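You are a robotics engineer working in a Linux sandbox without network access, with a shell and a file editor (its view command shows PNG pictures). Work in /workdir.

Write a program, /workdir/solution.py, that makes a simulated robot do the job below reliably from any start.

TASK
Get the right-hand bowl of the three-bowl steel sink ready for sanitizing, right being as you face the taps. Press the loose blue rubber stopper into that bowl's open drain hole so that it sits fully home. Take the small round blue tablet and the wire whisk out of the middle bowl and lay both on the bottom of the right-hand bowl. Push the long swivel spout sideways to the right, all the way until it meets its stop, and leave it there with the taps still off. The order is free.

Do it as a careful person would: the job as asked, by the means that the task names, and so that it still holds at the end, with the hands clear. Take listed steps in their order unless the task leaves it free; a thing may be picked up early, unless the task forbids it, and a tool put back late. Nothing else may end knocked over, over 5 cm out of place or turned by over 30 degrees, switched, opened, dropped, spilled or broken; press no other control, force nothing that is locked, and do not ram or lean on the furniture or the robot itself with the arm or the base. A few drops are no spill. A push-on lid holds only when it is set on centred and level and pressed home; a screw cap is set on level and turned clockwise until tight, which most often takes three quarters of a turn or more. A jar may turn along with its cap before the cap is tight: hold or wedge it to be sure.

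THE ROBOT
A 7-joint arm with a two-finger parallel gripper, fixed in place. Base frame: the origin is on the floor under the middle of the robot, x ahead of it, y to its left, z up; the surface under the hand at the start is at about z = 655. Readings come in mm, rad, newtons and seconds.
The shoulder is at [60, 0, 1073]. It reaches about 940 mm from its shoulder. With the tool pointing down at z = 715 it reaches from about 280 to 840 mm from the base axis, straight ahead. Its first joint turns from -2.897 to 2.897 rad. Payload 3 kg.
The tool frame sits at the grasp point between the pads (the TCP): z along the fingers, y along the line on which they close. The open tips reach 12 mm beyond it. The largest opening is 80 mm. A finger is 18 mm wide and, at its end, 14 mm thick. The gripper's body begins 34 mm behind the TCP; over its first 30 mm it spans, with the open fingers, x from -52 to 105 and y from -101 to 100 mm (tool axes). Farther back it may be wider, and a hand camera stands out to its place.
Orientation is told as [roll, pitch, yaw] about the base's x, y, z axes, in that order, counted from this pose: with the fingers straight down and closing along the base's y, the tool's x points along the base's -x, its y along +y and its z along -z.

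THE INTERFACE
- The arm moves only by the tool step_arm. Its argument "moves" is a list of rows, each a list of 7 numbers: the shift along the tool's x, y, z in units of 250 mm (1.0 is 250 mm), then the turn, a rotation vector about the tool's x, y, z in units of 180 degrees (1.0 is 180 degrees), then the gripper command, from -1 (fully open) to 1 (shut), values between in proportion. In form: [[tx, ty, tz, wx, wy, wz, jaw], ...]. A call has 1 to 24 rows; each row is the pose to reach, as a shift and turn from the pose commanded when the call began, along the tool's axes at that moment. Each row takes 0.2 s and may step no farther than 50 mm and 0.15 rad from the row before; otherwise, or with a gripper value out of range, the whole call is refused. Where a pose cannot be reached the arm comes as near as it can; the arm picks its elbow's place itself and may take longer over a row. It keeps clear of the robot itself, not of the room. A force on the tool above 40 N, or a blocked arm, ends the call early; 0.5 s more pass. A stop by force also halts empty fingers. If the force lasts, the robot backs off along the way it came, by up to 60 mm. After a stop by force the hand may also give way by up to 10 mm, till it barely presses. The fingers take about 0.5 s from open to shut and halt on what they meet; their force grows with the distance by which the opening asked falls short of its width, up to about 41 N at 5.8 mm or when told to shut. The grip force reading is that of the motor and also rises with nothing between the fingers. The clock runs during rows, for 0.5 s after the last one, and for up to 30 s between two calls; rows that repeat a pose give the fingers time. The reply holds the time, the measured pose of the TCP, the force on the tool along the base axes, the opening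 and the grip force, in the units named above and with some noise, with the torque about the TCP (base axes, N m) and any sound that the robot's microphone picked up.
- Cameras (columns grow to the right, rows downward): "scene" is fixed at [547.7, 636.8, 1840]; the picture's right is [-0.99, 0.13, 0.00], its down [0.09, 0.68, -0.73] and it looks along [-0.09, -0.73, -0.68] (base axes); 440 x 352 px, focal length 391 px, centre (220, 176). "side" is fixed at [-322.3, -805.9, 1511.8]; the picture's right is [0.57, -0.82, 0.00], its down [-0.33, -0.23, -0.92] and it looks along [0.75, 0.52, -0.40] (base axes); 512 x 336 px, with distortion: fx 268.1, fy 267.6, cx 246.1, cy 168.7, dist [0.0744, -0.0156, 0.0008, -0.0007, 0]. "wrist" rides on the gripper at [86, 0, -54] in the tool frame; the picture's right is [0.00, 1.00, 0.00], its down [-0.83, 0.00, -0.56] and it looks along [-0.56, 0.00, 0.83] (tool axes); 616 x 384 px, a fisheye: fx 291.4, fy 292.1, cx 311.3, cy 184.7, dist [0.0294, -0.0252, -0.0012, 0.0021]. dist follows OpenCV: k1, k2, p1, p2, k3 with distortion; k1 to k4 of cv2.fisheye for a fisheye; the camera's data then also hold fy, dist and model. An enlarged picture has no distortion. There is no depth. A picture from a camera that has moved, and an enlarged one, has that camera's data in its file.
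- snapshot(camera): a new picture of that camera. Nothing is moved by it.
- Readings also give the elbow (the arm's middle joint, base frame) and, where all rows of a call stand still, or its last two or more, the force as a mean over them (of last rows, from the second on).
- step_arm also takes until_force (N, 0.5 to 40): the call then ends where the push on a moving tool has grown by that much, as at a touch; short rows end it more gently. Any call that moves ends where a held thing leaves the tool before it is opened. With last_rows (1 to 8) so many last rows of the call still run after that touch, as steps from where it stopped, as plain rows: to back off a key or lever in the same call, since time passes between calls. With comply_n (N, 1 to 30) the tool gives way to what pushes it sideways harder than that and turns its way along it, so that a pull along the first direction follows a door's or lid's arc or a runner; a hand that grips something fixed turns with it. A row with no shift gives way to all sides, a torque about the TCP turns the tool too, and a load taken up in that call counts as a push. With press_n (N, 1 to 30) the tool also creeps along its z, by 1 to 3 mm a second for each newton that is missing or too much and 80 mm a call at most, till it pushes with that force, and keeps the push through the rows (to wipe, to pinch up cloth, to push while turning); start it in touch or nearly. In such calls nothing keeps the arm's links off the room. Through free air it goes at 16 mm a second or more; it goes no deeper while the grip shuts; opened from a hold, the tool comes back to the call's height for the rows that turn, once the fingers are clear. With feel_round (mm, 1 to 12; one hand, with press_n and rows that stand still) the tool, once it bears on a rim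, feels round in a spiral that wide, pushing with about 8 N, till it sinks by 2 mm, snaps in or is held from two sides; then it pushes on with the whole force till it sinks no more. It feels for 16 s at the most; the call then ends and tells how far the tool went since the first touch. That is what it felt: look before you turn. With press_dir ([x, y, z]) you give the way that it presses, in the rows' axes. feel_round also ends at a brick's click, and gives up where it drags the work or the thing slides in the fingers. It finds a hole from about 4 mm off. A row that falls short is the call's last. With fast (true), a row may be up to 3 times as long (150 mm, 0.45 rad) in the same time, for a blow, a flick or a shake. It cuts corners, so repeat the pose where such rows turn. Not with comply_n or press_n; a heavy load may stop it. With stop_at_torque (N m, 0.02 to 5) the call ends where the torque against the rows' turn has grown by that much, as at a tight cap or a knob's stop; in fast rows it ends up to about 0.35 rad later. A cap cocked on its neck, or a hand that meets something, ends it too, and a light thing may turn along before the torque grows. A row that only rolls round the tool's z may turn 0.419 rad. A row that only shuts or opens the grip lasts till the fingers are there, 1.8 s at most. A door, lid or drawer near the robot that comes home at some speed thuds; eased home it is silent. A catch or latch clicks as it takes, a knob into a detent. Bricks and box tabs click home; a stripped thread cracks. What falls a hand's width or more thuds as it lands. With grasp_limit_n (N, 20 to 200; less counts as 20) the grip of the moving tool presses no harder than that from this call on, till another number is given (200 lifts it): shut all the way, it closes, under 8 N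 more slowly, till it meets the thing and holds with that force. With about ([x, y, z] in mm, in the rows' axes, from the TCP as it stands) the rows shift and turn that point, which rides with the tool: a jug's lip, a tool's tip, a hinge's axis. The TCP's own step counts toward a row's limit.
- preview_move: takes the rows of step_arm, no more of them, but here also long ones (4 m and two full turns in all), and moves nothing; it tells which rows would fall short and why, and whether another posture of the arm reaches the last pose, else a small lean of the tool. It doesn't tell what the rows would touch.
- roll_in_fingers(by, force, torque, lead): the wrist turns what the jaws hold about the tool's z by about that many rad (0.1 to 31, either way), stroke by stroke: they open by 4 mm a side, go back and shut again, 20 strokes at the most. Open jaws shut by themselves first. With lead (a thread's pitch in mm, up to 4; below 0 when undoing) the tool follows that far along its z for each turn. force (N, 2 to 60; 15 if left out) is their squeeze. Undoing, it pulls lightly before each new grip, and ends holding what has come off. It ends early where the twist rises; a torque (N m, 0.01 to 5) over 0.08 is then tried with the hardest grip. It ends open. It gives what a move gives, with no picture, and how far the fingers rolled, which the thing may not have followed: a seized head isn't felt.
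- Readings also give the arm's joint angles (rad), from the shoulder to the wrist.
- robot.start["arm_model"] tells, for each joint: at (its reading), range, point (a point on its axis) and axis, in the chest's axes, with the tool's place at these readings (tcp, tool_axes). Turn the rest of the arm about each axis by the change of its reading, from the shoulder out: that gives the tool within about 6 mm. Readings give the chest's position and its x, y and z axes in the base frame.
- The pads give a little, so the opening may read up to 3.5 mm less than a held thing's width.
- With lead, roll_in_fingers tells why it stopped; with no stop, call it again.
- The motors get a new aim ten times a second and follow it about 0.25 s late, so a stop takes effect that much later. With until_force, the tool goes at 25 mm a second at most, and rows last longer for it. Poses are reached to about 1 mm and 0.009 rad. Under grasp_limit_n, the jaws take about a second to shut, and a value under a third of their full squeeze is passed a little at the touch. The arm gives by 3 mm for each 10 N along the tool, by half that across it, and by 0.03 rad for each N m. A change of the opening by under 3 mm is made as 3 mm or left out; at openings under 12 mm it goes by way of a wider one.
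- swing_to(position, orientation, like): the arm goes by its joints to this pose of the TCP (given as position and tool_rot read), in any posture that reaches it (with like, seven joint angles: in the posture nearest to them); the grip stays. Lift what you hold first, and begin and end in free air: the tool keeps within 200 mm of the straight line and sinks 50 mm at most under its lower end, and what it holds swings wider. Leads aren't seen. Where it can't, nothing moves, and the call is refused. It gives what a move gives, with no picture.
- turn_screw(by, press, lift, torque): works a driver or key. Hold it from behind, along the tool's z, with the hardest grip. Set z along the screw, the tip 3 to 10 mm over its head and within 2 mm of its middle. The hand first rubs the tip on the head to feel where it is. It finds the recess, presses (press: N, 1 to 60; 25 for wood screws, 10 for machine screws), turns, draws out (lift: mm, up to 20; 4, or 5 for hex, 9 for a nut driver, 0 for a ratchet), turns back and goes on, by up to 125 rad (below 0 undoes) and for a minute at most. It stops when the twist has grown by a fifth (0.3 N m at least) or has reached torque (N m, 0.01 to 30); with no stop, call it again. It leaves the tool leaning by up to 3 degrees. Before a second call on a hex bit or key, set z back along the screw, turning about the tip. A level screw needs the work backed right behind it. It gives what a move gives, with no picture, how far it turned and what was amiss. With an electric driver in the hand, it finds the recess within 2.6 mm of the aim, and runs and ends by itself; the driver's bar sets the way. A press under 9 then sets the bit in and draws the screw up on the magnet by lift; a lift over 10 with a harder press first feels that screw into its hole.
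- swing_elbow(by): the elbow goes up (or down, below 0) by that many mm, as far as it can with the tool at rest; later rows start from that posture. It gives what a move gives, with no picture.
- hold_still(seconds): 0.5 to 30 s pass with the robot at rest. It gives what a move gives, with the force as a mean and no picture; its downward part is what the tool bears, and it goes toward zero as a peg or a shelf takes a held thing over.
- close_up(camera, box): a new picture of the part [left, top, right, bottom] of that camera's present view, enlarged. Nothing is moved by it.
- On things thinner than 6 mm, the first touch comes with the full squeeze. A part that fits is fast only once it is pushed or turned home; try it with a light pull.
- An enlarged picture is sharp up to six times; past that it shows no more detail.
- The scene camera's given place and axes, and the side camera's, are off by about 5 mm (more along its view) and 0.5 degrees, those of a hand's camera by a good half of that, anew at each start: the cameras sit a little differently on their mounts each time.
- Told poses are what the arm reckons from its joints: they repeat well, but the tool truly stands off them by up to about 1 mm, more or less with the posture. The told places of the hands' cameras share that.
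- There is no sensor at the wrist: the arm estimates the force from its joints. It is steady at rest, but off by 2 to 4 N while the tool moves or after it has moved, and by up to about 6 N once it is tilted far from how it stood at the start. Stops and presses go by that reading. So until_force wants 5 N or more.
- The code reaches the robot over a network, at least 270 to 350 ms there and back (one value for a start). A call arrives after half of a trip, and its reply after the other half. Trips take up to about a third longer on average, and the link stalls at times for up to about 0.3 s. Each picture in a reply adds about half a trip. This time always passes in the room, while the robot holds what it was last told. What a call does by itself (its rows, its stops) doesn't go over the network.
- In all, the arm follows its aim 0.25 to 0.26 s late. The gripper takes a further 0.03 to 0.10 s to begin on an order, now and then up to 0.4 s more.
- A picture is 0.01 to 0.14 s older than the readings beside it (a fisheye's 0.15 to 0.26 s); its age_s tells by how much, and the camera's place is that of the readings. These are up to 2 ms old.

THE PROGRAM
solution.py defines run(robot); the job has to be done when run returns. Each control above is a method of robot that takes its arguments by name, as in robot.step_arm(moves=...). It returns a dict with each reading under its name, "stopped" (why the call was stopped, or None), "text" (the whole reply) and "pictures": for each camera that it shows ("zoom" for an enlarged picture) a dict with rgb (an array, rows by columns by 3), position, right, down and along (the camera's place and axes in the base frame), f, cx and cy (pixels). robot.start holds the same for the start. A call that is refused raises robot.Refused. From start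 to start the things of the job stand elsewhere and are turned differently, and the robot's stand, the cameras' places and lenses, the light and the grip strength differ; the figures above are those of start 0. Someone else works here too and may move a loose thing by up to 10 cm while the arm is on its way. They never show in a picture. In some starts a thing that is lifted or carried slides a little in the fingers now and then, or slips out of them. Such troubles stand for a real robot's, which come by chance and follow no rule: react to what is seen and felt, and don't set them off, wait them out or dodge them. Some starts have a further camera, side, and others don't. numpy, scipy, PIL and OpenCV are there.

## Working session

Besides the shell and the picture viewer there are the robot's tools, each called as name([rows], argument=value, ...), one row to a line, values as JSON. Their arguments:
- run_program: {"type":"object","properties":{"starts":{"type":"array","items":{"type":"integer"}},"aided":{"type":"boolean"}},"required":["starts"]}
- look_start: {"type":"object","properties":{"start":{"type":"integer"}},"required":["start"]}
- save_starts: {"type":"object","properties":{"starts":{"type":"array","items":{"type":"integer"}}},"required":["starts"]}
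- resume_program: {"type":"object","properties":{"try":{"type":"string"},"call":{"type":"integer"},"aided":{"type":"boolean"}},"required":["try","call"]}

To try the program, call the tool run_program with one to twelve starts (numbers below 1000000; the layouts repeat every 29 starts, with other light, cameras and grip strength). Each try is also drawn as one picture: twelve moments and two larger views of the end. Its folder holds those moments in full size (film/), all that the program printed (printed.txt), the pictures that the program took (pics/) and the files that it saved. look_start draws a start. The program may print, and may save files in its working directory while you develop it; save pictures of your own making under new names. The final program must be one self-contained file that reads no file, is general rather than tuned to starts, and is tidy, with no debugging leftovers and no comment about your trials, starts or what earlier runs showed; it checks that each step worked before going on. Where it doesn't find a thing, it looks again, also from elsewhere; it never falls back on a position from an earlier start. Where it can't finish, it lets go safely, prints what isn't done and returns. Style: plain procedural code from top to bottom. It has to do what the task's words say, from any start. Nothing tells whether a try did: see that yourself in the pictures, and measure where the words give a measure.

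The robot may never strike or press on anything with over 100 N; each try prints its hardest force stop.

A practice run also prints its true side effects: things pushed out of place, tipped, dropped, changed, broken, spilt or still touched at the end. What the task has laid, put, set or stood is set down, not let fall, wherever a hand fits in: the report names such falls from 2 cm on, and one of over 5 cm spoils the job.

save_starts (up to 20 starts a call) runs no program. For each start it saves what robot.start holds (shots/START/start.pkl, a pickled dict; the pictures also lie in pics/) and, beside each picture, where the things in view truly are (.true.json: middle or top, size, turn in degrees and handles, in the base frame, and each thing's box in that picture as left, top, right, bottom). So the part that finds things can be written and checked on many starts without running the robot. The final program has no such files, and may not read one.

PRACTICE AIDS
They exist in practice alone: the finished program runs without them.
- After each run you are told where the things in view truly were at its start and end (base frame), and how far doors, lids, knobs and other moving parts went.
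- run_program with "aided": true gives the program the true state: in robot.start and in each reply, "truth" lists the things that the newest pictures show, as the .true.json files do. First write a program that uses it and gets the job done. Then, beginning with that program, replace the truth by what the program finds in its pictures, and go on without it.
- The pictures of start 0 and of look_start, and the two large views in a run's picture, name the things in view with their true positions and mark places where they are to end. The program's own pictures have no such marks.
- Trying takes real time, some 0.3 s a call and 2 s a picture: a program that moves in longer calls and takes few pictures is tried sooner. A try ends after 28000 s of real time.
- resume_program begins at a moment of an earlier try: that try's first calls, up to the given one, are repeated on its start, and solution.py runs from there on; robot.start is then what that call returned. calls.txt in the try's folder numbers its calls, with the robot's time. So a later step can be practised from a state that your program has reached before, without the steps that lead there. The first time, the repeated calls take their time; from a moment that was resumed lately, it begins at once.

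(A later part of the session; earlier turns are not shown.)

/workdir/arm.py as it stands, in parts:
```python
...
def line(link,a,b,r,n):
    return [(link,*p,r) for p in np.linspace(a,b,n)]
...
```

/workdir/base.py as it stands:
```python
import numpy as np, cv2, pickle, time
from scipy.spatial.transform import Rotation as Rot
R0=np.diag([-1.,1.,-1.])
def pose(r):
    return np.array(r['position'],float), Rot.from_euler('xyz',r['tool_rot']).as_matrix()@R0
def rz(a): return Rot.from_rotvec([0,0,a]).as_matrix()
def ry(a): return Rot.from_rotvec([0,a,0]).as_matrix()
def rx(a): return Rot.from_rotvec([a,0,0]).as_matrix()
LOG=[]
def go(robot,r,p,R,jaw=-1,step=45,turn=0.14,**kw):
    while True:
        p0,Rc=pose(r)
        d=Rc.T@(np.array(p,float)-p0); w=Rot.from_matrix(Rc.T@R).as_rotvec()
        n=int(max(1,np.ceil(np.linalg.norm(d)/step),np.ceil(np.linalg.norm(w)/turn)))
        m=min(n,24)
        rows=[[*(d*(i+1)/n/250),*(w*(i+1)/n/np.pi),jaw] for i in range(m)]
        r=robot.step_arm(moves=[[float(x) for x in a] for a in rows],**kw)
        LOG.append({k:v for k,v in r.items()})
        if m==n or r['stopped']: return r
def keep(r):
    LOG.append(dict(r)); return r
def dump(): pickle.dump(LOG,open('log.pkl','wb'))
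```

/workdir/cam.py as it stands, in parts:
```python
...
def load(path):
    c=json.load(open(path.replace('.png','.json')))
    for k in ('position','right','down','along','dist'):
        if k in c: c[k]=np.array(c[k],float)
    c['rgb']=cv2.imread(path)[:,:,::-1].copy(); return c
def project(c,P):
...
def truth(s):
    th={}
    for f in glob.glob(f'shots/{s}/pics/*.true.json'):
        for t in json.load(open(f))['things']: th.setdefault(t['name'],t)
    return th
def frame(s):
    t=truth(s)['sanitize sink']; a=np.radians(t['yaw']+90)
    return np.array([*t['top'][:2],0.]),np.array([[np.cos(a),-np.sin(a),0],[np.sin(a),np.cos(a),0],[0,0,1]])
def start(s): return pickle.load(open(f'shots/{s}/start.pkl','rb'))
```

View /workdir/v/a.png

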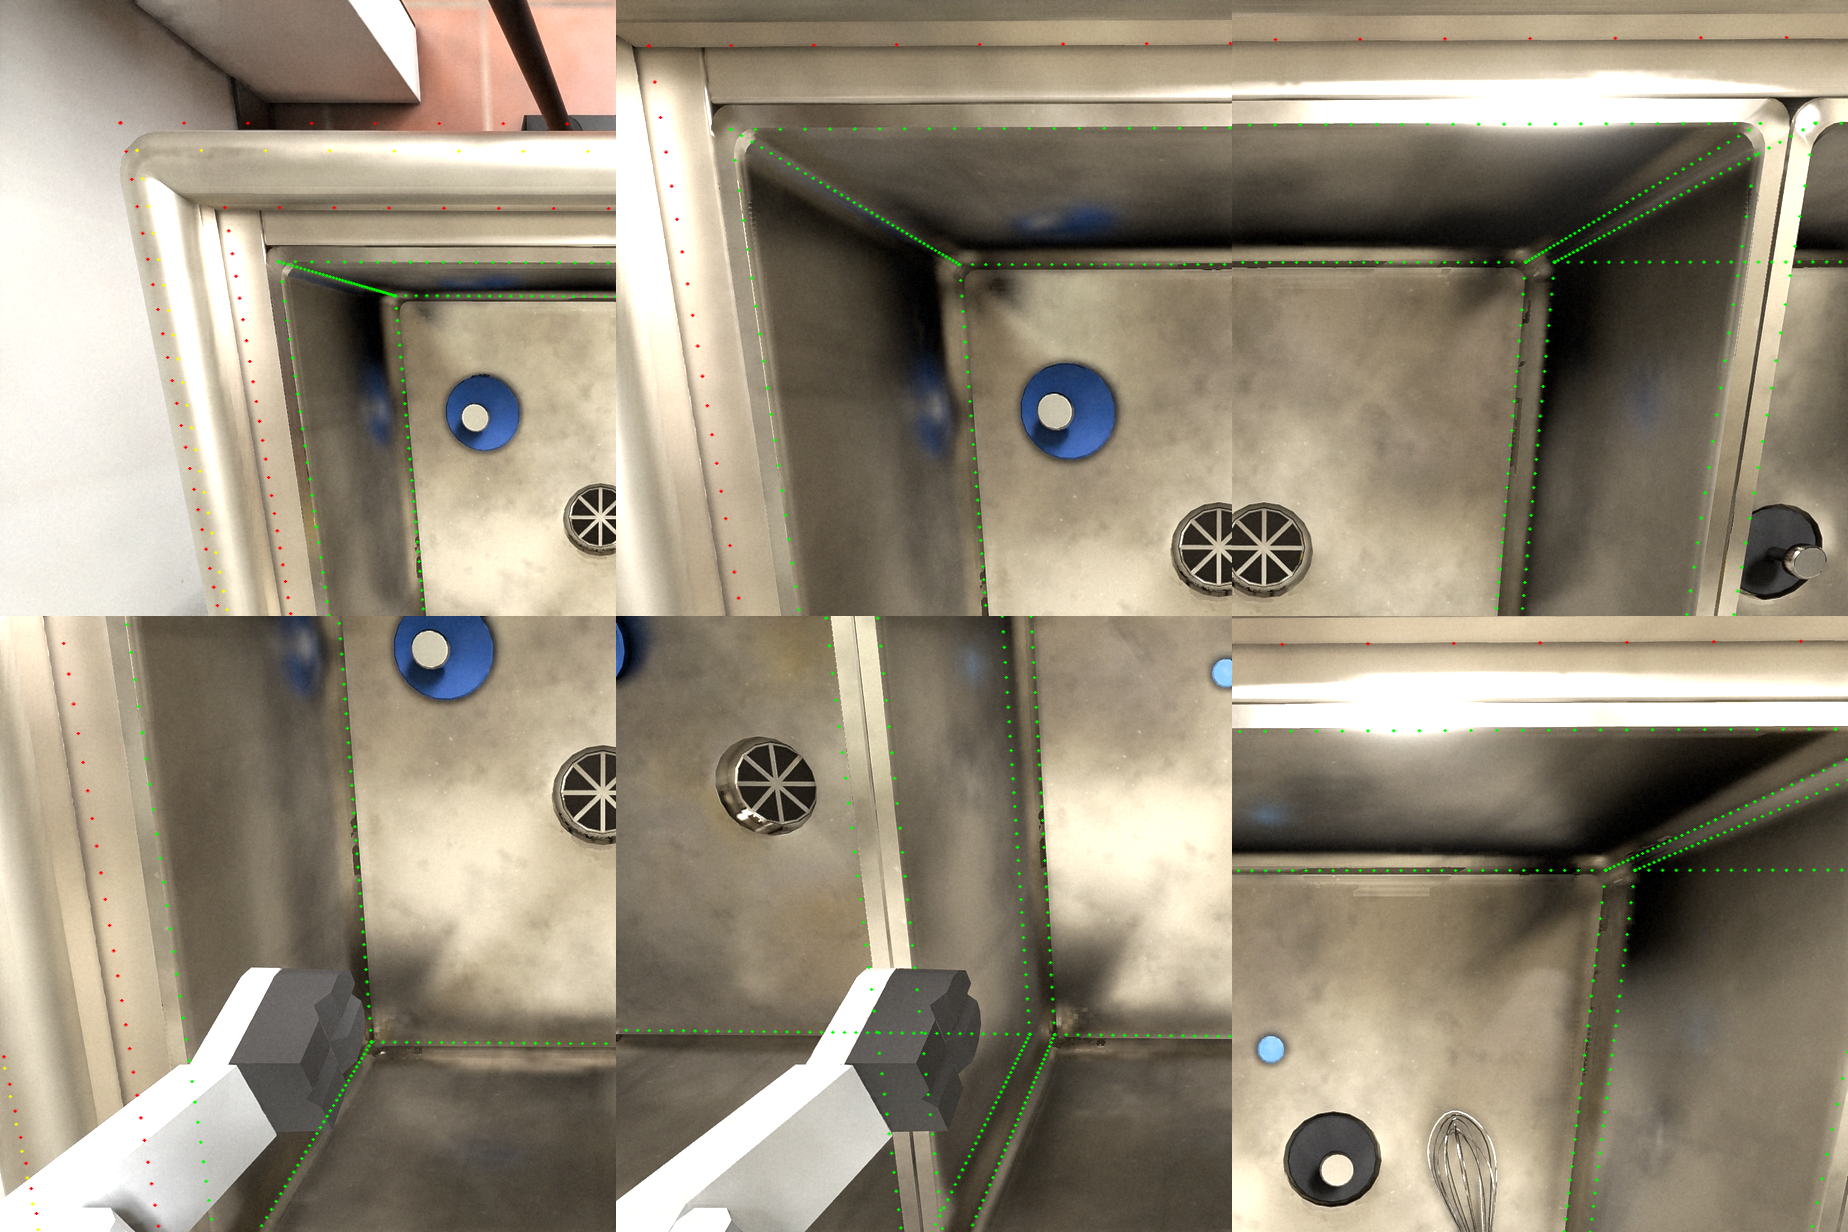

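```bash
cd /workdir && mkdir -p src && cat > src/a_head.py <<'E'
"""Ready the right-hand bowl of a three-bowl sink for sanitizing.

The sink is found in the pictures, and all work is done in its own frame: the origin is on the
room's floor under the right-hand drain, u points to the taps, v to the left and z up (mm, rad).
Every move is first played through on a model of the arm and of the sink with its fittings.
"""
from types import SimpleNamespace

import cv2
import numpy as np
from scipy.optimize import least_squares
from scipy.spatial.transform import Rotation

# The sink.
BOTTOM, GRATE, RIM = 655.0, 639.0, 892.0
HALF = np.array([245.0, 219.0])
RIGHT, MIDDLE, LEFT = np.array([[0.0, 0.0], [0.0, 462.0], [0.0, 924.0]])
PIVOT = np.array([232.0, 450.0])
SPOUT = np.array([[0.0, 1010.0], [0.0, 1076.0], [188.0, 1177.0], [322.0, 1182.0], [336.0, 1138.0]])
SPOUT_TRAVEL = np.radians([54.0, -50.0])
BOXES = np.array([
    [[-315, -305, 0], [-245, 1230, 892]],       # front wall
    [[-315, -305, 0], [-276, 1230, 936]],       # front roll
    [[-315, -305, 0], [280, -219, 892]],        # right wall
    [[-315, -305, 0], [280, -255, 936]],        # right roll
    [[-245, 219, 0], [245, 243, 892]],          # divider
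    [[-245, 681, 0], [245, 705, 892]],          # divider
    [[245, -305, 0], [400, 1230, 892]],         # back wall
    [[270, -305, 0], [400, 1230, 1120]],        # backsplash
    [[355, -900, 0], [900, 1500, 2500]],        # wall behind
    [[-800, -900, 0], [400, -370, 2500]],       # wall to the right
    [[208, 280, 980], [280, 620, 1075]],        # taps
    [[130, -380, 1170], [360, -175, 1600]],     # presoak dispenser
    [[125, -260, 1055], [280, -175, 1180]],     # its hose
    [[130, 830, 770], [360, 960, 1600]],        # soap dispenser and its tubes
    [[-425, -120, 0], [-380, -72, 1190]],       # mop handle
], float)

# The loose things.
TABLET_RADIUS, TABLET_HEIGHT = 11.5, 11.0
PLUG_RADIUS, PLUG_DISC, PLUG_HEIGHT, KNOB_RADIUS = 41.0, 14.0, 52.0, 15.0
HANDLE_RADIUS, HANDLE_HEIGHT, HANDLE_SPAN = 10.0, 14.0, (-144.0, -34.0)
WHISK = np.array([[s, 0, z, r] for s, z, r in [
    (-134, 11, 11), (-90, 13, 11), (-45, 16, 11), (0, 19, 13), (40, 22, 22), (80, 26, 28), (116, 27, 28)]], float)

# The arm: link offsets and twists, the sense and zero of each joint, and balls that cover its links.
LINKS = [(0, 0, 0), (0, 0, -1), (0, 316, 1), (82.5, 0, 1), (-82.5, 384, -1), (0, 0, 1), (88, 0, 1)]
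SENSE = np.array([1, 1, 1, -1, 1, -1, 1.0])
ZERO = np.array([0, 0, 0, 0, 0, np.pi, np.pi / 4])
FLANGE_TO_TCP = 207.0
STRAIGHT_ELBOW = 0.467
CHAINS = [
    (1, (0, -80, 0), (0, -170, 0), 60, 2), (2, (0, 0, -110), (30, 0, -50), 58, 2),
    (2, (82, 20, 0), (82, 60, 0), 55, 2), (3, (0, 0, 20), (0, 0, 60), 55, 2),
    (3, (-50, 50, 15), (-82, 100, 0), 58, 2), (4, (0, 0, -250), (0, 0, -215), 58, 2),
    (4, (0, 30, -190), (0, 55, -165), 48, 2), (4, (16, 82, -135), (16, 100, -45), 27, 4),
    (4, (-16, 82, -135), (-16, 100, -45), 27, 4), (4, (0, 40, 0), (0, 82, 0), 52, 3),
    (5, (0, 0, -5), (0, 0, 12), 50, 2), (5, (45, 0, 15), (45, 20, 15), 45, 2),
    (5, (88, -20, 0), (88, 45, 0), 46, 3), (6, (0, 0, 60), (0, 0, 80), 45, 2),
    (6, (28, 28, 80), (52, 52, 82), 29, 2), (7, (0, -73, -90), (0, 73, -90), 30, 5),
    (7, (0, -78, -57), (0, 78, -57), 22, 5), (7, (10, -93, -42), (10, 93, -42), 8, 2),
    (7, (-10, -93, -42), (-10, 93, -42), 8, 2), (7, (-44, -8, -48), (-44, -8, -108), 8, 2),
    (7, (-44, 8, -48), (-44, 8, -108), 8, 2), (7, (92, 0, -63), (92, 0, -63), 22, 1),
    (7, (40, 0, -92), (62, 0, -78), 12, 2)]
BALLS = np.array([(link, *p, r) for link, a, b, r, n in CHAINS for p in np.linspace(a, b, n)])
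BALL_LINK = BALLS[:, 0].astype(int)
FINGER = np.array([[0, 7, 3, 11], [0, 12, -12, 12], [0, 16, -28, 12]], float)
TIP = 12.0
DOWN = np.diag([-1.0, 1.0, -1.0])
UP = np.array([0.0, 0.0, 1.0])
CAMERA_AT = np.array([86.0, 0.0, -54.0])
CAMERA_TILT = 0.593
HOVER = 1000.0
E
cat > src/b_arm.py <<'E'


# ---------------------------------------------------------------- arm model

def turn(axis, angle):
    """Rotation matrices about x, y or z (0, 1, 2) for any array of angles."""
    vectors = np.multiply.outer(np.asarray(angle, float), np.eye(3)[axis])
    return Rotation.from_rotvec(vectors.reshape(-1, 3)).as_matrix().reshape(vectors.shape + (3,))


def turn_between(start, end):
    """Rotation vectors that take the axes `start` to the axes `end`."""
    change = end @ np.swapaxes(start, -1, -2)
    return Rotation.from_matrix(change.reshape(-1, 3, 3)).as_rotvec().reshape(change.shape[:-1])


def link_frames(job, q):
    """Axes and origins of the seven links and of the tool, for any array of postures."""
    angle = q * SENSE + ZERO
    x, y, z = (np.broadcast_to(row, q.shape[:-1] + (3,)) for row in job.axes)
    p = (job.shoulder - job.origin) @ job.axes
    axes, points = [], []
    for i, (a, d, twist) in enumerate(LINKS):
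        if twist:
            y, z = twist * z, -twist * y
        p = p + a * x + d * z
        c, s = np.cos(angle[..., i, None]), np.sin(angle[..., i, None])
        x, y = c * x + s * y, c * y - s * x
        axes.append(np.stack([x, y, z], -1))
        points.append(p)
    axes.append(np.stack([(y - x) / 2 ** 0.5, -(x + y) / 2 ** 0.5, z], -1))
    points.append(p + FLANGE_TO_TCP * z)
    return np.stack(axes, -3), np.stack(points, -2)


def solve_joints(job, q, position, axes, rounds):
    """Least joint motion from q to the tool poses, as the arm itself does it; also the miss in mm."""
    for step in range(rounds + 1):
        frames, points = link_frames(job, q)
        error = np.concatenate([(position - points[..., 7, :]) / 300, turn_between(frames[..., 7, :, :], axes)], -1)
        if step == rounds:
            return q, 300 * np.linalg.norm(error, axis=-1)
        spin = frames[..., :7, :, 2] * SENSE[:, None]
        effect = np.concatenate([np.cross(spin, points[..., 7:, :] - points[..., :7, :]) / 300, spin], -1)
        gram = np.swapaxes(effect, -1, -2) @ effect + 1e-4 * np.eye(6)
        change = (effect @ np.linalg.solve(gram, error[..., None]))[..., 0]
        q = q + change / np.maximum(1, np.abs(change).max(-1, keepdims=True) / 0.4)


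def spout_points(angle, count=40):
    """Points along the spout's tube, swung by `angle` from straight ahead toward the left."""
    length = np.r_[0, np.cumsum(np.linalg.norm(np.diff(SPOUT, axis=0), axis=1))]
    reach, z = (np.interp(np.linspace(0, length[-1], count), length, column) for column in SPOUT.T)
    return np.c_[PIVOT[0] - reach * np.cos(angle), PIVOT[1] + reach * np.sin(angle), z]


def finger_balls(opening):
    one = FINGER + [0, opening / 2, 0, 0]
    return np.concatenate([one, one * [1, -1, 1, 1]])


def gap_between(centres, radii, others):
    """Smallest gap between balls that move and fixed balls (rows of x, y, z, radius)."""
    squares = (centres ** 2).sum(-1)[..., None] - 2 * centres @ others[:, :3].T + (others[:, :3] ** 2).sum(-1)
    return (np.sqrt(np.maximum(squares, 0)) - others[:, 3] - radii[..., None]).min((-1, -2))


def clearance(job, q, riders, things=None, spout=None):
    """Smallest gap in mm between the arm and its surroundings; nearness of a joint's end counts too.

    `riders` are balls in the tool frame (fingers, what they hold), which may touch the bowl's bottom.
    `things` are fixed balls to keep off, and `spout` takes the place of the spout's balls.
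    """
    frames, points = link_frames(job, q)
    body = points[..., BALL_LINK, :] + (frames[..., BALL_LINK, :, :] @ BALLS[:, 1:4, None])[..., 0]
    ridden = points[..., 7:, :] + riders[..., :3] @ np.swapaxes(frames[..., 7, :, :], -1, -2)
    centres = np.concatenate([body, ridden], -2)
    radii = np.concatenate([np.broadcast_to(BALLS[:, 4], body.shape[:-1]),
                            np.broadcast_to(riders[..., 3], ridden.shape[:-1])], -1)
    gaps = [(body[..., 2] - BALLS[:, 4] - BOTTOM).min(-1) + 4]
    for low, high in BOXES:
        out = np.maximum(low - centres, centres - high)
        distance = np.sqrt((np.maximum(out, 0) ** 2).sum(-1)) + np.minimum(out.max(-1), 0)
        gaps.append((distance - radii).min(-1))
    if spout is None:
        tube = np.concatenate([spout_points(angle, 24) for angle in job.spout])
        gaps.append(gap_between(centres, radii, np.c_[tube, np.full(len(tube), 22.0)]))
    elif len(spout):
        gaps.append(gap_between(body, radii[..., :len(BALLS)], spout))
    if things is not None and len(things):
        gaps.append(gap_between(centres, radii, things) + 6)
    shoulder = (job.shoulder - job.origin) @ job.axes
    column = np.array([[*(shoulder - drop * UP), 115] for drop in range(0, 350, 70)])
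    far = np.r_[BALL_LINK >= 5, np.ones(ridden.shape[-2], bool)]
    gaps.append(gap_between(centres[..., far, :], radii[..., far], column))
    hand, forearm = np.r_[BALL_LINK == 7, np.ones(ridden.shape[-2], bool)], np.flatnonzero(BALL_LINK == 4)[:-3]
    apart = np.linalg.norm(centres[..., hand, None, :] - body[..., None, forearm, :], axis=-1)
    gaps.append((apart - radii[..., hand, None] - BALLS[forearm, 4]).min((-1, -2)) - 5)
    gaps.append(200 * np.minimum(q - job.limits[:, 0], job.limits[:, 1] - q).min(-1))
    gaps.append(100 * (q[..., 3] - STRAIGHT_ELBOW))
    return np.min(gaps, axis=0)


def postures(job, position, axes):
    """One posture for each tool pose, with the elbow swung at random; also whether it gets there."""
    count = len(position)
    reach = (position - FLANGE_TO_TCP * axes[:, :, 2]) @ job.axes.T + job.origin - job.shoulder
    swing = job.random.normal(0, 0.45, count)
    q = np.tile([0.0, 0.3, 0.0, 1.7, 0.0, 1.1, 0.0], (count, 1))
    q[:, 0] = np.arctan2(reach[:, 1], reach[:, 0]) - swing
    q[:, 2] = swing
    spin = np.swapaxes(link_frames(job, q)[0][:, 7], 1, 2) @ axes
    q[:, 6] = np.arctan2(spin[:, 1, 0] - spin[:, 0, 1], spin[:, 0, 0] + spin[:, 1, 1])
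    q, miss = solve_joints(job, q, position, axes, 14)
    middle = job.limits.mean(1)
    return (q - middle + np.pi) % (2 * np.pi) - np.pi + middle, miss < 0.5


def awkwardness(job, q):
    """Cost, in mm of clearance, of an elbow swung sideways or a wrist near its straight line."""
    points = link_frames(job, q)[1]
    across = np.cross(points[..., 4, :] - points[..., 0, :], UP)
    across /= np.linalg.norm(across, axis=-1, keepdims=True)
    sideways = ((points[..., 3, :] - points[..., 0, :]) * across).sum(-1)
    return np.abs(sideways) / 40 + 3 * np.maximum(np.abs(q[..., 4]) - 1.0, 0)


def best_poses(job, family, low, high, things=None, enough=30.0, keep=30):
    """Search a family of tool poses for those with most room and least cost.

    family(numbers) gives the positions, axes, riders and costs for rows of numbers between low and high.
    """
    low, high = np.array(low, float), np.array(high, float)
    numbers = job.random.uniform(low, high, (900, len(low)))
    q, pool = None, None
    for spread in (0.06, 0.03, 0.015, None):
        position, axes, riders, cost = family(numbers)
        if q is None:
            q, reached = postures(job, position, axes)
        else:
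            q, miss = solve_joints(job, q, position, axes, 5)
            reached = miss < 0.5
        room = np.where(reached, clearance(job, q, riders, things), -999)
        cost = cost + awkwardness(job, q)
        new = [numbers, q, room, cost]
        pool = new if pool is None else [np.concatenate(pair) for pair in zip(pool, new)]
        order = np.argsort(pool[3] - np.minimum(pool[2], enough))
        chosen = []
        for i in order[:600]:
            if len(chosen) < keep and (np.abs(pool[1][chosen] - pool[1][i]).max(-1, initial=0) > 0.15).all():
                chosen.append(i)
        pool = [part[chosen] for part in pool]
        if spread:
            numbers, q = np.repeat(pool[0], 14, 0), np.repeat(pool[1], 14, 0)
            numbers = np.clip(numbers + job.random.normal(0, spread, numbers.shape) * (high - low), low, high)
            q = q + job.random.normal(0, 2.5 * spread, q.shape)
    position, axes, riders, _ = family(pool[0])
    riders = np.broadcast_to(riders, (len(position),) + riders.shape[-2:])
    return SimpleNamespace(numbers=pool[0], q=pool[1], room=pool[2], cost=pool[3],
                           position=position, axes=axes, riders=riders)


def between(start, end, count):
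    """`count` poses on the straight way from one (position, axes) to another, the first left out."""
    spin = turn_between(start[1], end[1])
    poses = []
    for part in np.linspace(0, 1, count + 1)[1:]:
        change = Rotation.from_rotvec((part * spin).reshape(-1, 3)).as_matrix().reshape(spin.shape + (3,))
        poses.append((start[0] + part * (end[0] - start[0]), change @ start[1]))
    return poses


def rehearse(job, q, poses, riders, things=None, spout=None):
    """Follow tool poses on the model; gives the last posture and the least clearance on the way."""
    room = np.inf
    for position, axes in poses:
        before = q
        q, miss = solve_joints(job, q, position, axes, 3)
        smooth = (miss < 1) & (np.abs(q - before).max(-1) < 0.5)
        room = np.minimum(room, np.where(smooth, clearance(job, q, riders, things, spout), -999))
    return q, room
E
cat > devjob.py <<'E'
import numpy as np, cam
from types import SimpleNamespace
def mkjob(s):
    st=cam.start(s); O,F=cam.frame(s)
    return SimpleNamespace(origin=O,axes=F,shoulder=np.array([60.,0,1073]),limits=np.array(st['arm_model']['range']),random=np.random.default_rng(0),spout=[np.radians(47)])
def things(s):
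    O,F=cam.frame(s); t=cam.truth(s); f=lambda p:((np.array(p)-O)@F)
    a=np.radians(t['whisk']['yaw'])-np.arctan2(F[1,0],F[0,0])
    return f(t['sink stopper']['centre'])[:2],f(t['sanitizer tablet']['centre'])[:2],f(t['whisk']['centre'])[:2],a
E
cat > feas.py <<'E'
exec(open('src/a_head.py').read()+open('src/b_arm.py').read())
from devjob import *
import time
def tilted(yaw,pitch,roll=0): return turn(2,yaw)@turn(0,roll)@turn(1,pitch)@DOWN
for s in range(29):
    job=mkjob(s); P,T,W,a=things(s); t0=time.time()
    def rnd(c,z,o):
        def fam(n):
            ax=tilted(n[:,0],n[:,1]); p=np.tile([*c,z],(len(n),1))
            return p,ax,finger_balls(o),20*np.abs(n[:,1])
        g=best_poses(job,fam,[-4,-.7],[4,.7]); return '%4.0f p%5.2f'%(g.room[0],g.numbers[0,1])
    def wh(n):
        flip=np.where(n[:,0]>0,np.pi,0); ax=tilted(a+flip,n[:,1],n[:,2]); p=np.c_[W+n[:,3:4]*[np.cos(a),np.sin(a)],np.full(len(n),670)]
        return p,ax,finger_balls(45),20*np.abs(n[:,1])+40*np.abs(n[:,2])+np.abs(n[:,3]+55)/10
    g=best_poses(job,wh,[-1,-.7,-.3,-125],[1,.7,.3,-44])
    print(s,'base',((job.shoulder-job.origin)@job.axes)[:2].round(),'plug',P.round(),rnd(P,700,55),'drain',rnd(RIGHT,686,55),'tab',(T-MIDDLE).round(),rnd(T,669,50),'whisk',(W-MIDDLE).round(),round(np.degrees(a))%360,'%4.0f'%g.room[0],g.numbers[0].round(2)[1:],round(time.time()-t0,1))
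E
python3 feas.py
```

```text
0 base [-496.  462.] plug [ 74. 120.]   31 p-0.40 drain   40 p 0.00 tab [-115.  -86.]   31 p 0.01 whisk [153.   3.] 89    8 [  0.     0.3  -54.87] 1.1
1 base [-446.  512.] plug [178.  32.]   30 p-0.30 drain   39 p 0.00 tab [ -13. -139.]   30 p-0.04 whisk [132.  41.] 80   30 [ 1.0000e-02  1.0000e-02 -1.0033e+02] 1.1
2 base [-546.  412.] plug [-125. -148.]   28 p-0.32 drain   42 p 0.00 tab [ -34. -125.]   40 p-0.00 whisk [ 97. 109.] 358   23 [  0.     0.3  -57.91] 1.1
3 base [-496.  412.] plug [-125. -131.]   28 p-0.10 drain   45 p-0.00 tab [-100.  -57.]   30 p 0.01 whisk [ 88. 134.] 195  -18 [-3.00e-02  1.10e-01 -4.65e+01] 1.1
4 base [-496.  462.] plug [183. -39.]   30 p-0.51 drain   40 p 0.00 tab [-100.    1.]   31 p 0.00 whisk [78. 74.] 270   34 [ -0.     0.   -54.46] 1.1
5 base [-514.  419.] plug [-124.  -74.]   30 p 0.00 drain   43 p-0.00 tab [-153.  -58.]   28 p-0.31 whisk [77. 75.] 270   37 [ -0.     0.   -54.46] 1.0
6 base [-564.  370.] plug [-18. 132.]   30 p-0.44 drain   46 p-0.00 tab [-193.  -40.]   12 p-0.45 whisk [ 27. 128.] 188   -0 [-1.000e-02 -3.000e-01 -4.545e+01] 1.1
7 base [-464.  554.] plug [146.  70.]   31 p-0.32 drain   34 p 0.00 tab [ -50. -186.]    8 p-0.48 whisk [141.   3.] 75   30 [ 1.0000e-02 -0.0000e+00 -1.0341e+02] 1.0
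8 base [-463.  504.] plug [159. 114.]   32 p-0.56 drain   38 p-0.00 tab [-61. -79.]   38 p-0.00 whisk [147.  36.] 82   27 [   0.      0.26 -117.56] 1.0
9 base [-463.  504.] plug [155. -46.]   31 p-0.31 drain   38 p-0.00 tab [-124.  -10.]   33 p 0.08 whisk [129.  26.] 273   29 [  0.    -0.22 -56.44] 1.0
10 base [-614.  420.] plug [-78. -11.]   41 p-0.00 drain   39 p 0.00 tab [  59. -178.]   13 p-0.45 whisk [ 98. 123.] 178   11 [-2.000e-02  2.800e-01 -5.911e+01] 1.1
11 base [-546.  412.] plug [166. -38.]   31 p-0.46 drain   42 p 0.00 tab [  92. -118.]   46 p 0.00 whisk [193. -30.] 252  -45 [-2.0e-02 -3.0e-01 -4.4e+01] 1.1
12 base [-396.  462.] plug [154.  82.]   32 p-0.34 drain   45 p-0.00 tab [-169.  -81.]   23 p-0.35 whisk [123.  55.] 83   30 [-0.000e+00  4.000e-02 -6.159e+01] 1.0
13 base [-564.  470.] plug [ 81. -33.]   31 p 0.24 drain   36 p-0.00 tab [ -84. -173.]   17 p-0.41 whisk [ 96. -62.] 268   44 [ -0.     0.   -59.86] 1.0
14 base [-446.  512.] plug [-117. -167.]   30 p-0.55 drain   39 p 0.00 tab [-160.  -41.]   30 p-0.08 whisk [ 46. 128.] 172   23 [   0.      0.3  -121.83] 1.0
15 base [-446.  512.] plug [-127.  -81.]   31 p-0.00 drain   39 p 0.00 tab [-147. -100.]   30 p 0.50 whisk [144. -52.] 256    6 [-3.0e-02 -3.0e-01 -4.4e+01] 1.1
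16 base [-513.  420.] plug [ -13. -119.]   39 p 0.00 drain   43 p 0.00 tab [ -96. -132.]   31 p 0.00 whisk [144. -64.] 289   31 [  0.     0.   -88.63] 1.1
17 base [-446.  462.] plug [-111.   52.]   30 p-0.09 drain   43 p-0.00 tab [-59. -83.]   44 p-0.00 whisk [119.  -3.] 86   30 [-1.00e-02 -4.00e-02 -5.37e+01] 1.1
18 base [-446.  512.] plug [187.  14.]   30 p-0.44 drain   39 p 0.00 tab [  49. -173.]   16 p-0.41 whisk [163.  70.] 89   -2 [  0.    -0.3  -55.23] 1.1
19 base [-446.  512.] plug [-195.   96.]   20 p-0.66 drain   39 p 0.00 tab [ -89. -154.]   27 p-0.27 whisk [78. 75.] 270   32 [ -0.     0.   -54.46] 1.0
20 base [-564.  370.] plug [156. 131.]   28 p 0.69 drain   46 p-0.00 tab [ -72. -168.]   20 p-0.38 whisk [  1. 123.] 178   13 [ -0.     0.29 -57.38] 1.0
21 base [-564.  470.] plug [-95. -53.]   33 p 0.00 drain   36 p-0.00 tab [  12. -193.]    4 p-0.52 whisk [141. -60.] 77   30 [ -0.     0.19 -79.99] 1.0
22 base [-496.  462.] plug [ 62. -96.]   30 p 0.05 drain   40 p 0.00 tab [-189.  -35.]   16 p-0.42 whisk [ -6. 146.] 341  -25 [ 1.000e-02 -2.000e-02 -9.793e+01] 1.0
23 base [-496.  462.] plug [ 58. -83.]   34 p-0.00 drain   40 p 0.00 tab [-130.   60.]   30 p-0.26 whisk [ 54. 139.] 190  -20 [ 1.0e-02 -1.1e-01 -4.4e+01] 1.0
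24 base [-446.  412.] plug [180.  80.]   30 p-0.44 drain   47 p-0.00 tab [-47. -98.]   36 p-0.00 whisk [180.   1.] 111  -32 [  0.08  -0.3  -44.  ] 1.0
25 base [-446.  512.] plug [  68. -164.]   30 p-0.57 drain   39 p 0.00 tab [-108.  -78.]   31 p-0.00 whisk [78. 75.] 270   32 [ -0.     0.   -54.46] 1.0
26 base [-663.  369.] plug [-64.  86.]   31 p-0.27 drain   43 p-0.00 tab [-93.  23.]   30 p-0.09 whisk [78. 75.] 270   30 [ -0.26  -0.   -54.35] 1.0
27 base [-764.  270.] plug [-22. 179.]   24 p-0.62 drain    9 p-0.27 tab [-58. -89.]   30 p 0.08 whisk [78. 75.] 270 -999 [ -0.    -0.   -56.98] 1.0
28 base [-564.  455.] plug [ -46. -121.]   39 p-0.00 drain   38 p 0.00 tab [-116.  -49.]   30 p-0.19 whisk [100.   5.] 272   36 [-1.000e-02 -0.000e+00 -5.429e+01] 1.0
```

```bash
cd /workdir && cat > ex3.py <<'E'
import sys
def proj(c,P):
    d=np.array(P)-c['position']; z=d@c['along']; a,b=(d@c['right'])/z,(d@c['down'])/z
    if c.get('model')=='fisheye':
        r=np.hypot(a,b); s=np.arctan(r)/r; a,b=a*s,b*s; z=np.linalg.norm(d)
    return c['cx']+c['f']*a,c['cy']+c['f']*b,z
def zoomat(robot,cam,P,h):
    c=robot.snapshot(camera=cam)['pictures'][cam] if cam=='wrist' else robot.start['pictures'][cam]
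    x,y,z=proj(c,P); s=c['f']*h/z
    H,W=c['rgb'].shape[:2]
    keep(robot.close_up(camera=cam,box=[int(max(0,x-s)),int(max(0,y-s)),int(min(W,x+s)),int(min(H,y+s))]))
def run(robot):
    r=keep(robot.start)
    c=robot.start['pictures']['side']
    P=c['position']+c['along']*480+[0,0,40]
    P=np.array([100,-480,1330.])
    d=P+[0,0,60]-c['position']; az=np.arctan2(d[1],d[0]); el=np.arctan2(-d[2],np.hypot(*d[:2]))
    for yaw,jaw in ((-np.pi/2,-1),(0,-1),(-np.pi,0)):
        R=rz(az)@ry(el)@rz(yaw)@R0
        r=go(robot,r,P,R,jaw=jaw); r=go(robot,r,P,R,jaw=jaw); print(r['position'],r['stopped'])
        zoomat(robot,'side',P+[0,0,60],130)
        if yaw==0: zoomat(robot,'side',P+[0,0,10],70)
    r=go(robot,r,[300,-400,1330],rz(-1.5)@R0)
    D=np.array([556.,-462,0])
    r=go(robot,r,D+[0,0,1100],R0)
    for pp,RR,T in [([0,0,800],R0,[[0,0,639],[74,120,680]]),([-30,40,740],ry(-0.2)@R0,[[74,120,680]]),([0,-30,730],rz(1.2)@ry(-0.3)@R0,[[0,0,639],[74,120,680]])]:
        r=go(robot,r,D+pp,RR); r=go(robot,r,D+pp,RR); print(r['position'],r['stopped'])
        for t in T: zoomat(robot,'wrist',D+t,60)
    r=go(robot,r,D+[0,0,1000],R0)
    r=go(robot,r,D+[0,462,1000],R0)
    for pp,RR,T in [([60,462,800],R0,[([153,465,670],160)]),([40,462,740],ry(-0.3)@R0,[([153,465,670],160)]),([-60,400,740],ry(0.3)@R0,[([-115,376,660],30)])]:
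        r=go(robot,r,D+pp,RR); r=go(robot,r,D+pp,RR); print(r['position'],r['stopped'])
        for t,h in T: zoomat(robot,'wrist',D+t,h)
    r=go(robot,r,D+[0,462,1000],R0)
    dump()
E
cat base.py ex3.py > solution.py
```

```text
(no output)
```

run_program(starts=[0], aided=true)

```text
start 0: the program ran to its end; ended at 56 s after 43 calls; force stops 0; side effects: none; picture: runs/006_start0/film.png
truly, at the start (base frame, mm): sink stopper middle [630.0, -342.0, 681.0], turned -168.0 degrees; sanitize sink drain top [556.0, -462.0, 639.0], turned -90.0 degrees; sanitizer tablet middle [441.0, -86.0, 660.0], turned -74.0 degrees; sanitize sink top [556.0, -462.0, 655.0], turned -90.0 degrees; whisk middle [709.0, 3.0, 682.0], turned 89.0 degrees; sink spout middle [672.0, 112.0, 1142.0], turned to -45.0 degrees (shut -52.0, open 52.0)
truly, at the end (base frame, mm): sink stopper middle [630.0, -342.0, 681.0], turned -168.0 degrees; sanitizer tablet middle [441.0, -86.0, 660.0], turned -74.0 degrees; whisk middle [709.0, 3.0, 682.0], turned 89.0 degrees; sink spout middle [672.0, 112.0, 1142.0], turned to -45.0 degrees (shut -52.0, open 52.0); hot tap middle [788.0, 108.0, 1057.0], turned to 0.0 degrees (shut 0.0, open 90.0); cold tap middle [788.0, -133.0, 1057.0], turned to 0.0 degrees (shut 0.0, open 90.0); sink stopper middle [556.0, 0.0, 665.0], turned -70.0 degrees
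truly, parts that move: sink spout turns from -52 (shut) to 52 (open) degrees: -45 at the start, -45 to -45 on the way, -45 at the end; presoak button slides from 0 (shut) to 4 (open) mm: -0 at the start, -0 to -0 on the way, -0 at the end; cold tap turns from 0 (shut) to 90 (open) degrees: 0 at the start, 0 to 0 on the way, 0 at the end; hot tap turns from 0 (shut) to 90 (open) degrees: 0 at the start, 0 to 0 on the way, 0 at the end
[100.5, -479.8, 1330.0] None
[99.6, -480.5, 1330.0] None
[100.0, -479.6, 1329.3] None
[556.1, -462.2, 799.9] None
[525.9, -421.6, 740.1] None
[556.4, -492.0, 729.5] None
[615.2, -0.1, 799.9] None
[596.3, -0.3, 739.9] None
[496.3, -62.0, 740.2] None
```

```bash
cd /workdir && cat > t3.py <<'E'
from cam import *; from base import pose
L=pickle.load(open('runs/006_start0/log.pkl','rb'))
ims=[]
for r in L:
    if 'joint angles' in r: p,R=pose(r)
    elif 'zoom' in r['pictures'] and len(ims)<4:
        c=r['pictures']['zoom']; k=len(ims)
        # ortho in the tool's plane facing the camera
        ax=0 if k in(0,3) else 1; s=0.4 if k!=2 else .2
        A,Z=np.meshgrid(np.arange(-300,300)*s,np.arange(-430 if k!=2 else -300,170 if k!=2 else 300)*s)
        P=p+A[...,None]*R[:,ax]+Z[...,None]*R[:,2]; m=project(c,P).astype(np.float32)
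        im=cv2.remap(c['rgb'],m[...,0],m[...,1],cv2.INTER_CUBIC)[:,:,::-1].copy(); im=cv2.convertScaleAbs(im,alpha=1.5,beta=10)
        for i in range(0,600,1):
            for j in range(0,600):
                if abs(A[0,j]/10-round(A[0,j]/10))<1e-6 and abs(Z[i,0]/10-round(Z[i,0]/10))<1e-6:
                    big=abs(A[0,j])<1e-6 or abs(Z[i,0])<1e-6
                    cv2.circle(im,(j,i),1,(0,0,255) if big else (0,255,0),-1)
        ims.append(im); print(R.T@(c['position']-p))
cv2.imwrite('v/a.png',np.hstack(ims[:3]))
fs=sorted(glob.glob('runs/006_start0/pics/*_zoom.png'))[4:]; print(fs)
ims=[cv2.convertScaleAbs(cv2.resize(cv2.imread(f),(460,460)),alpha=1.5) for f in fs]
cv2.imwrite('v/b.png',np.vstack([np.hstack(ims[i:i+4]) for i in (0,4)]))
E
python3 t3.py
```

```text
[   1.13698501 -560.93185736  -59.21527389]
[559.93509788  -1.8857243  -58.35357916]
[559.93509788  -1.8857243  -58.35357916]
[-560.9393473    -1.22154757  -58.8284495 ]
['runs/006_start0/pics/019_zoom.png', 'runs/006_start0/pics/021_zoom.png', 'runs/006_start0/pics/026_zoom.png', 'runs/006_start0/pics/031_zoom.png', 'runs/006_start0/pics/033_zoom.png', 'runs/006_start0/pics/040_zoom.png', 'runs/006_start0/pics/045_zoom.png', 'runs/006_start0/pics/050_zoom.png']
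```

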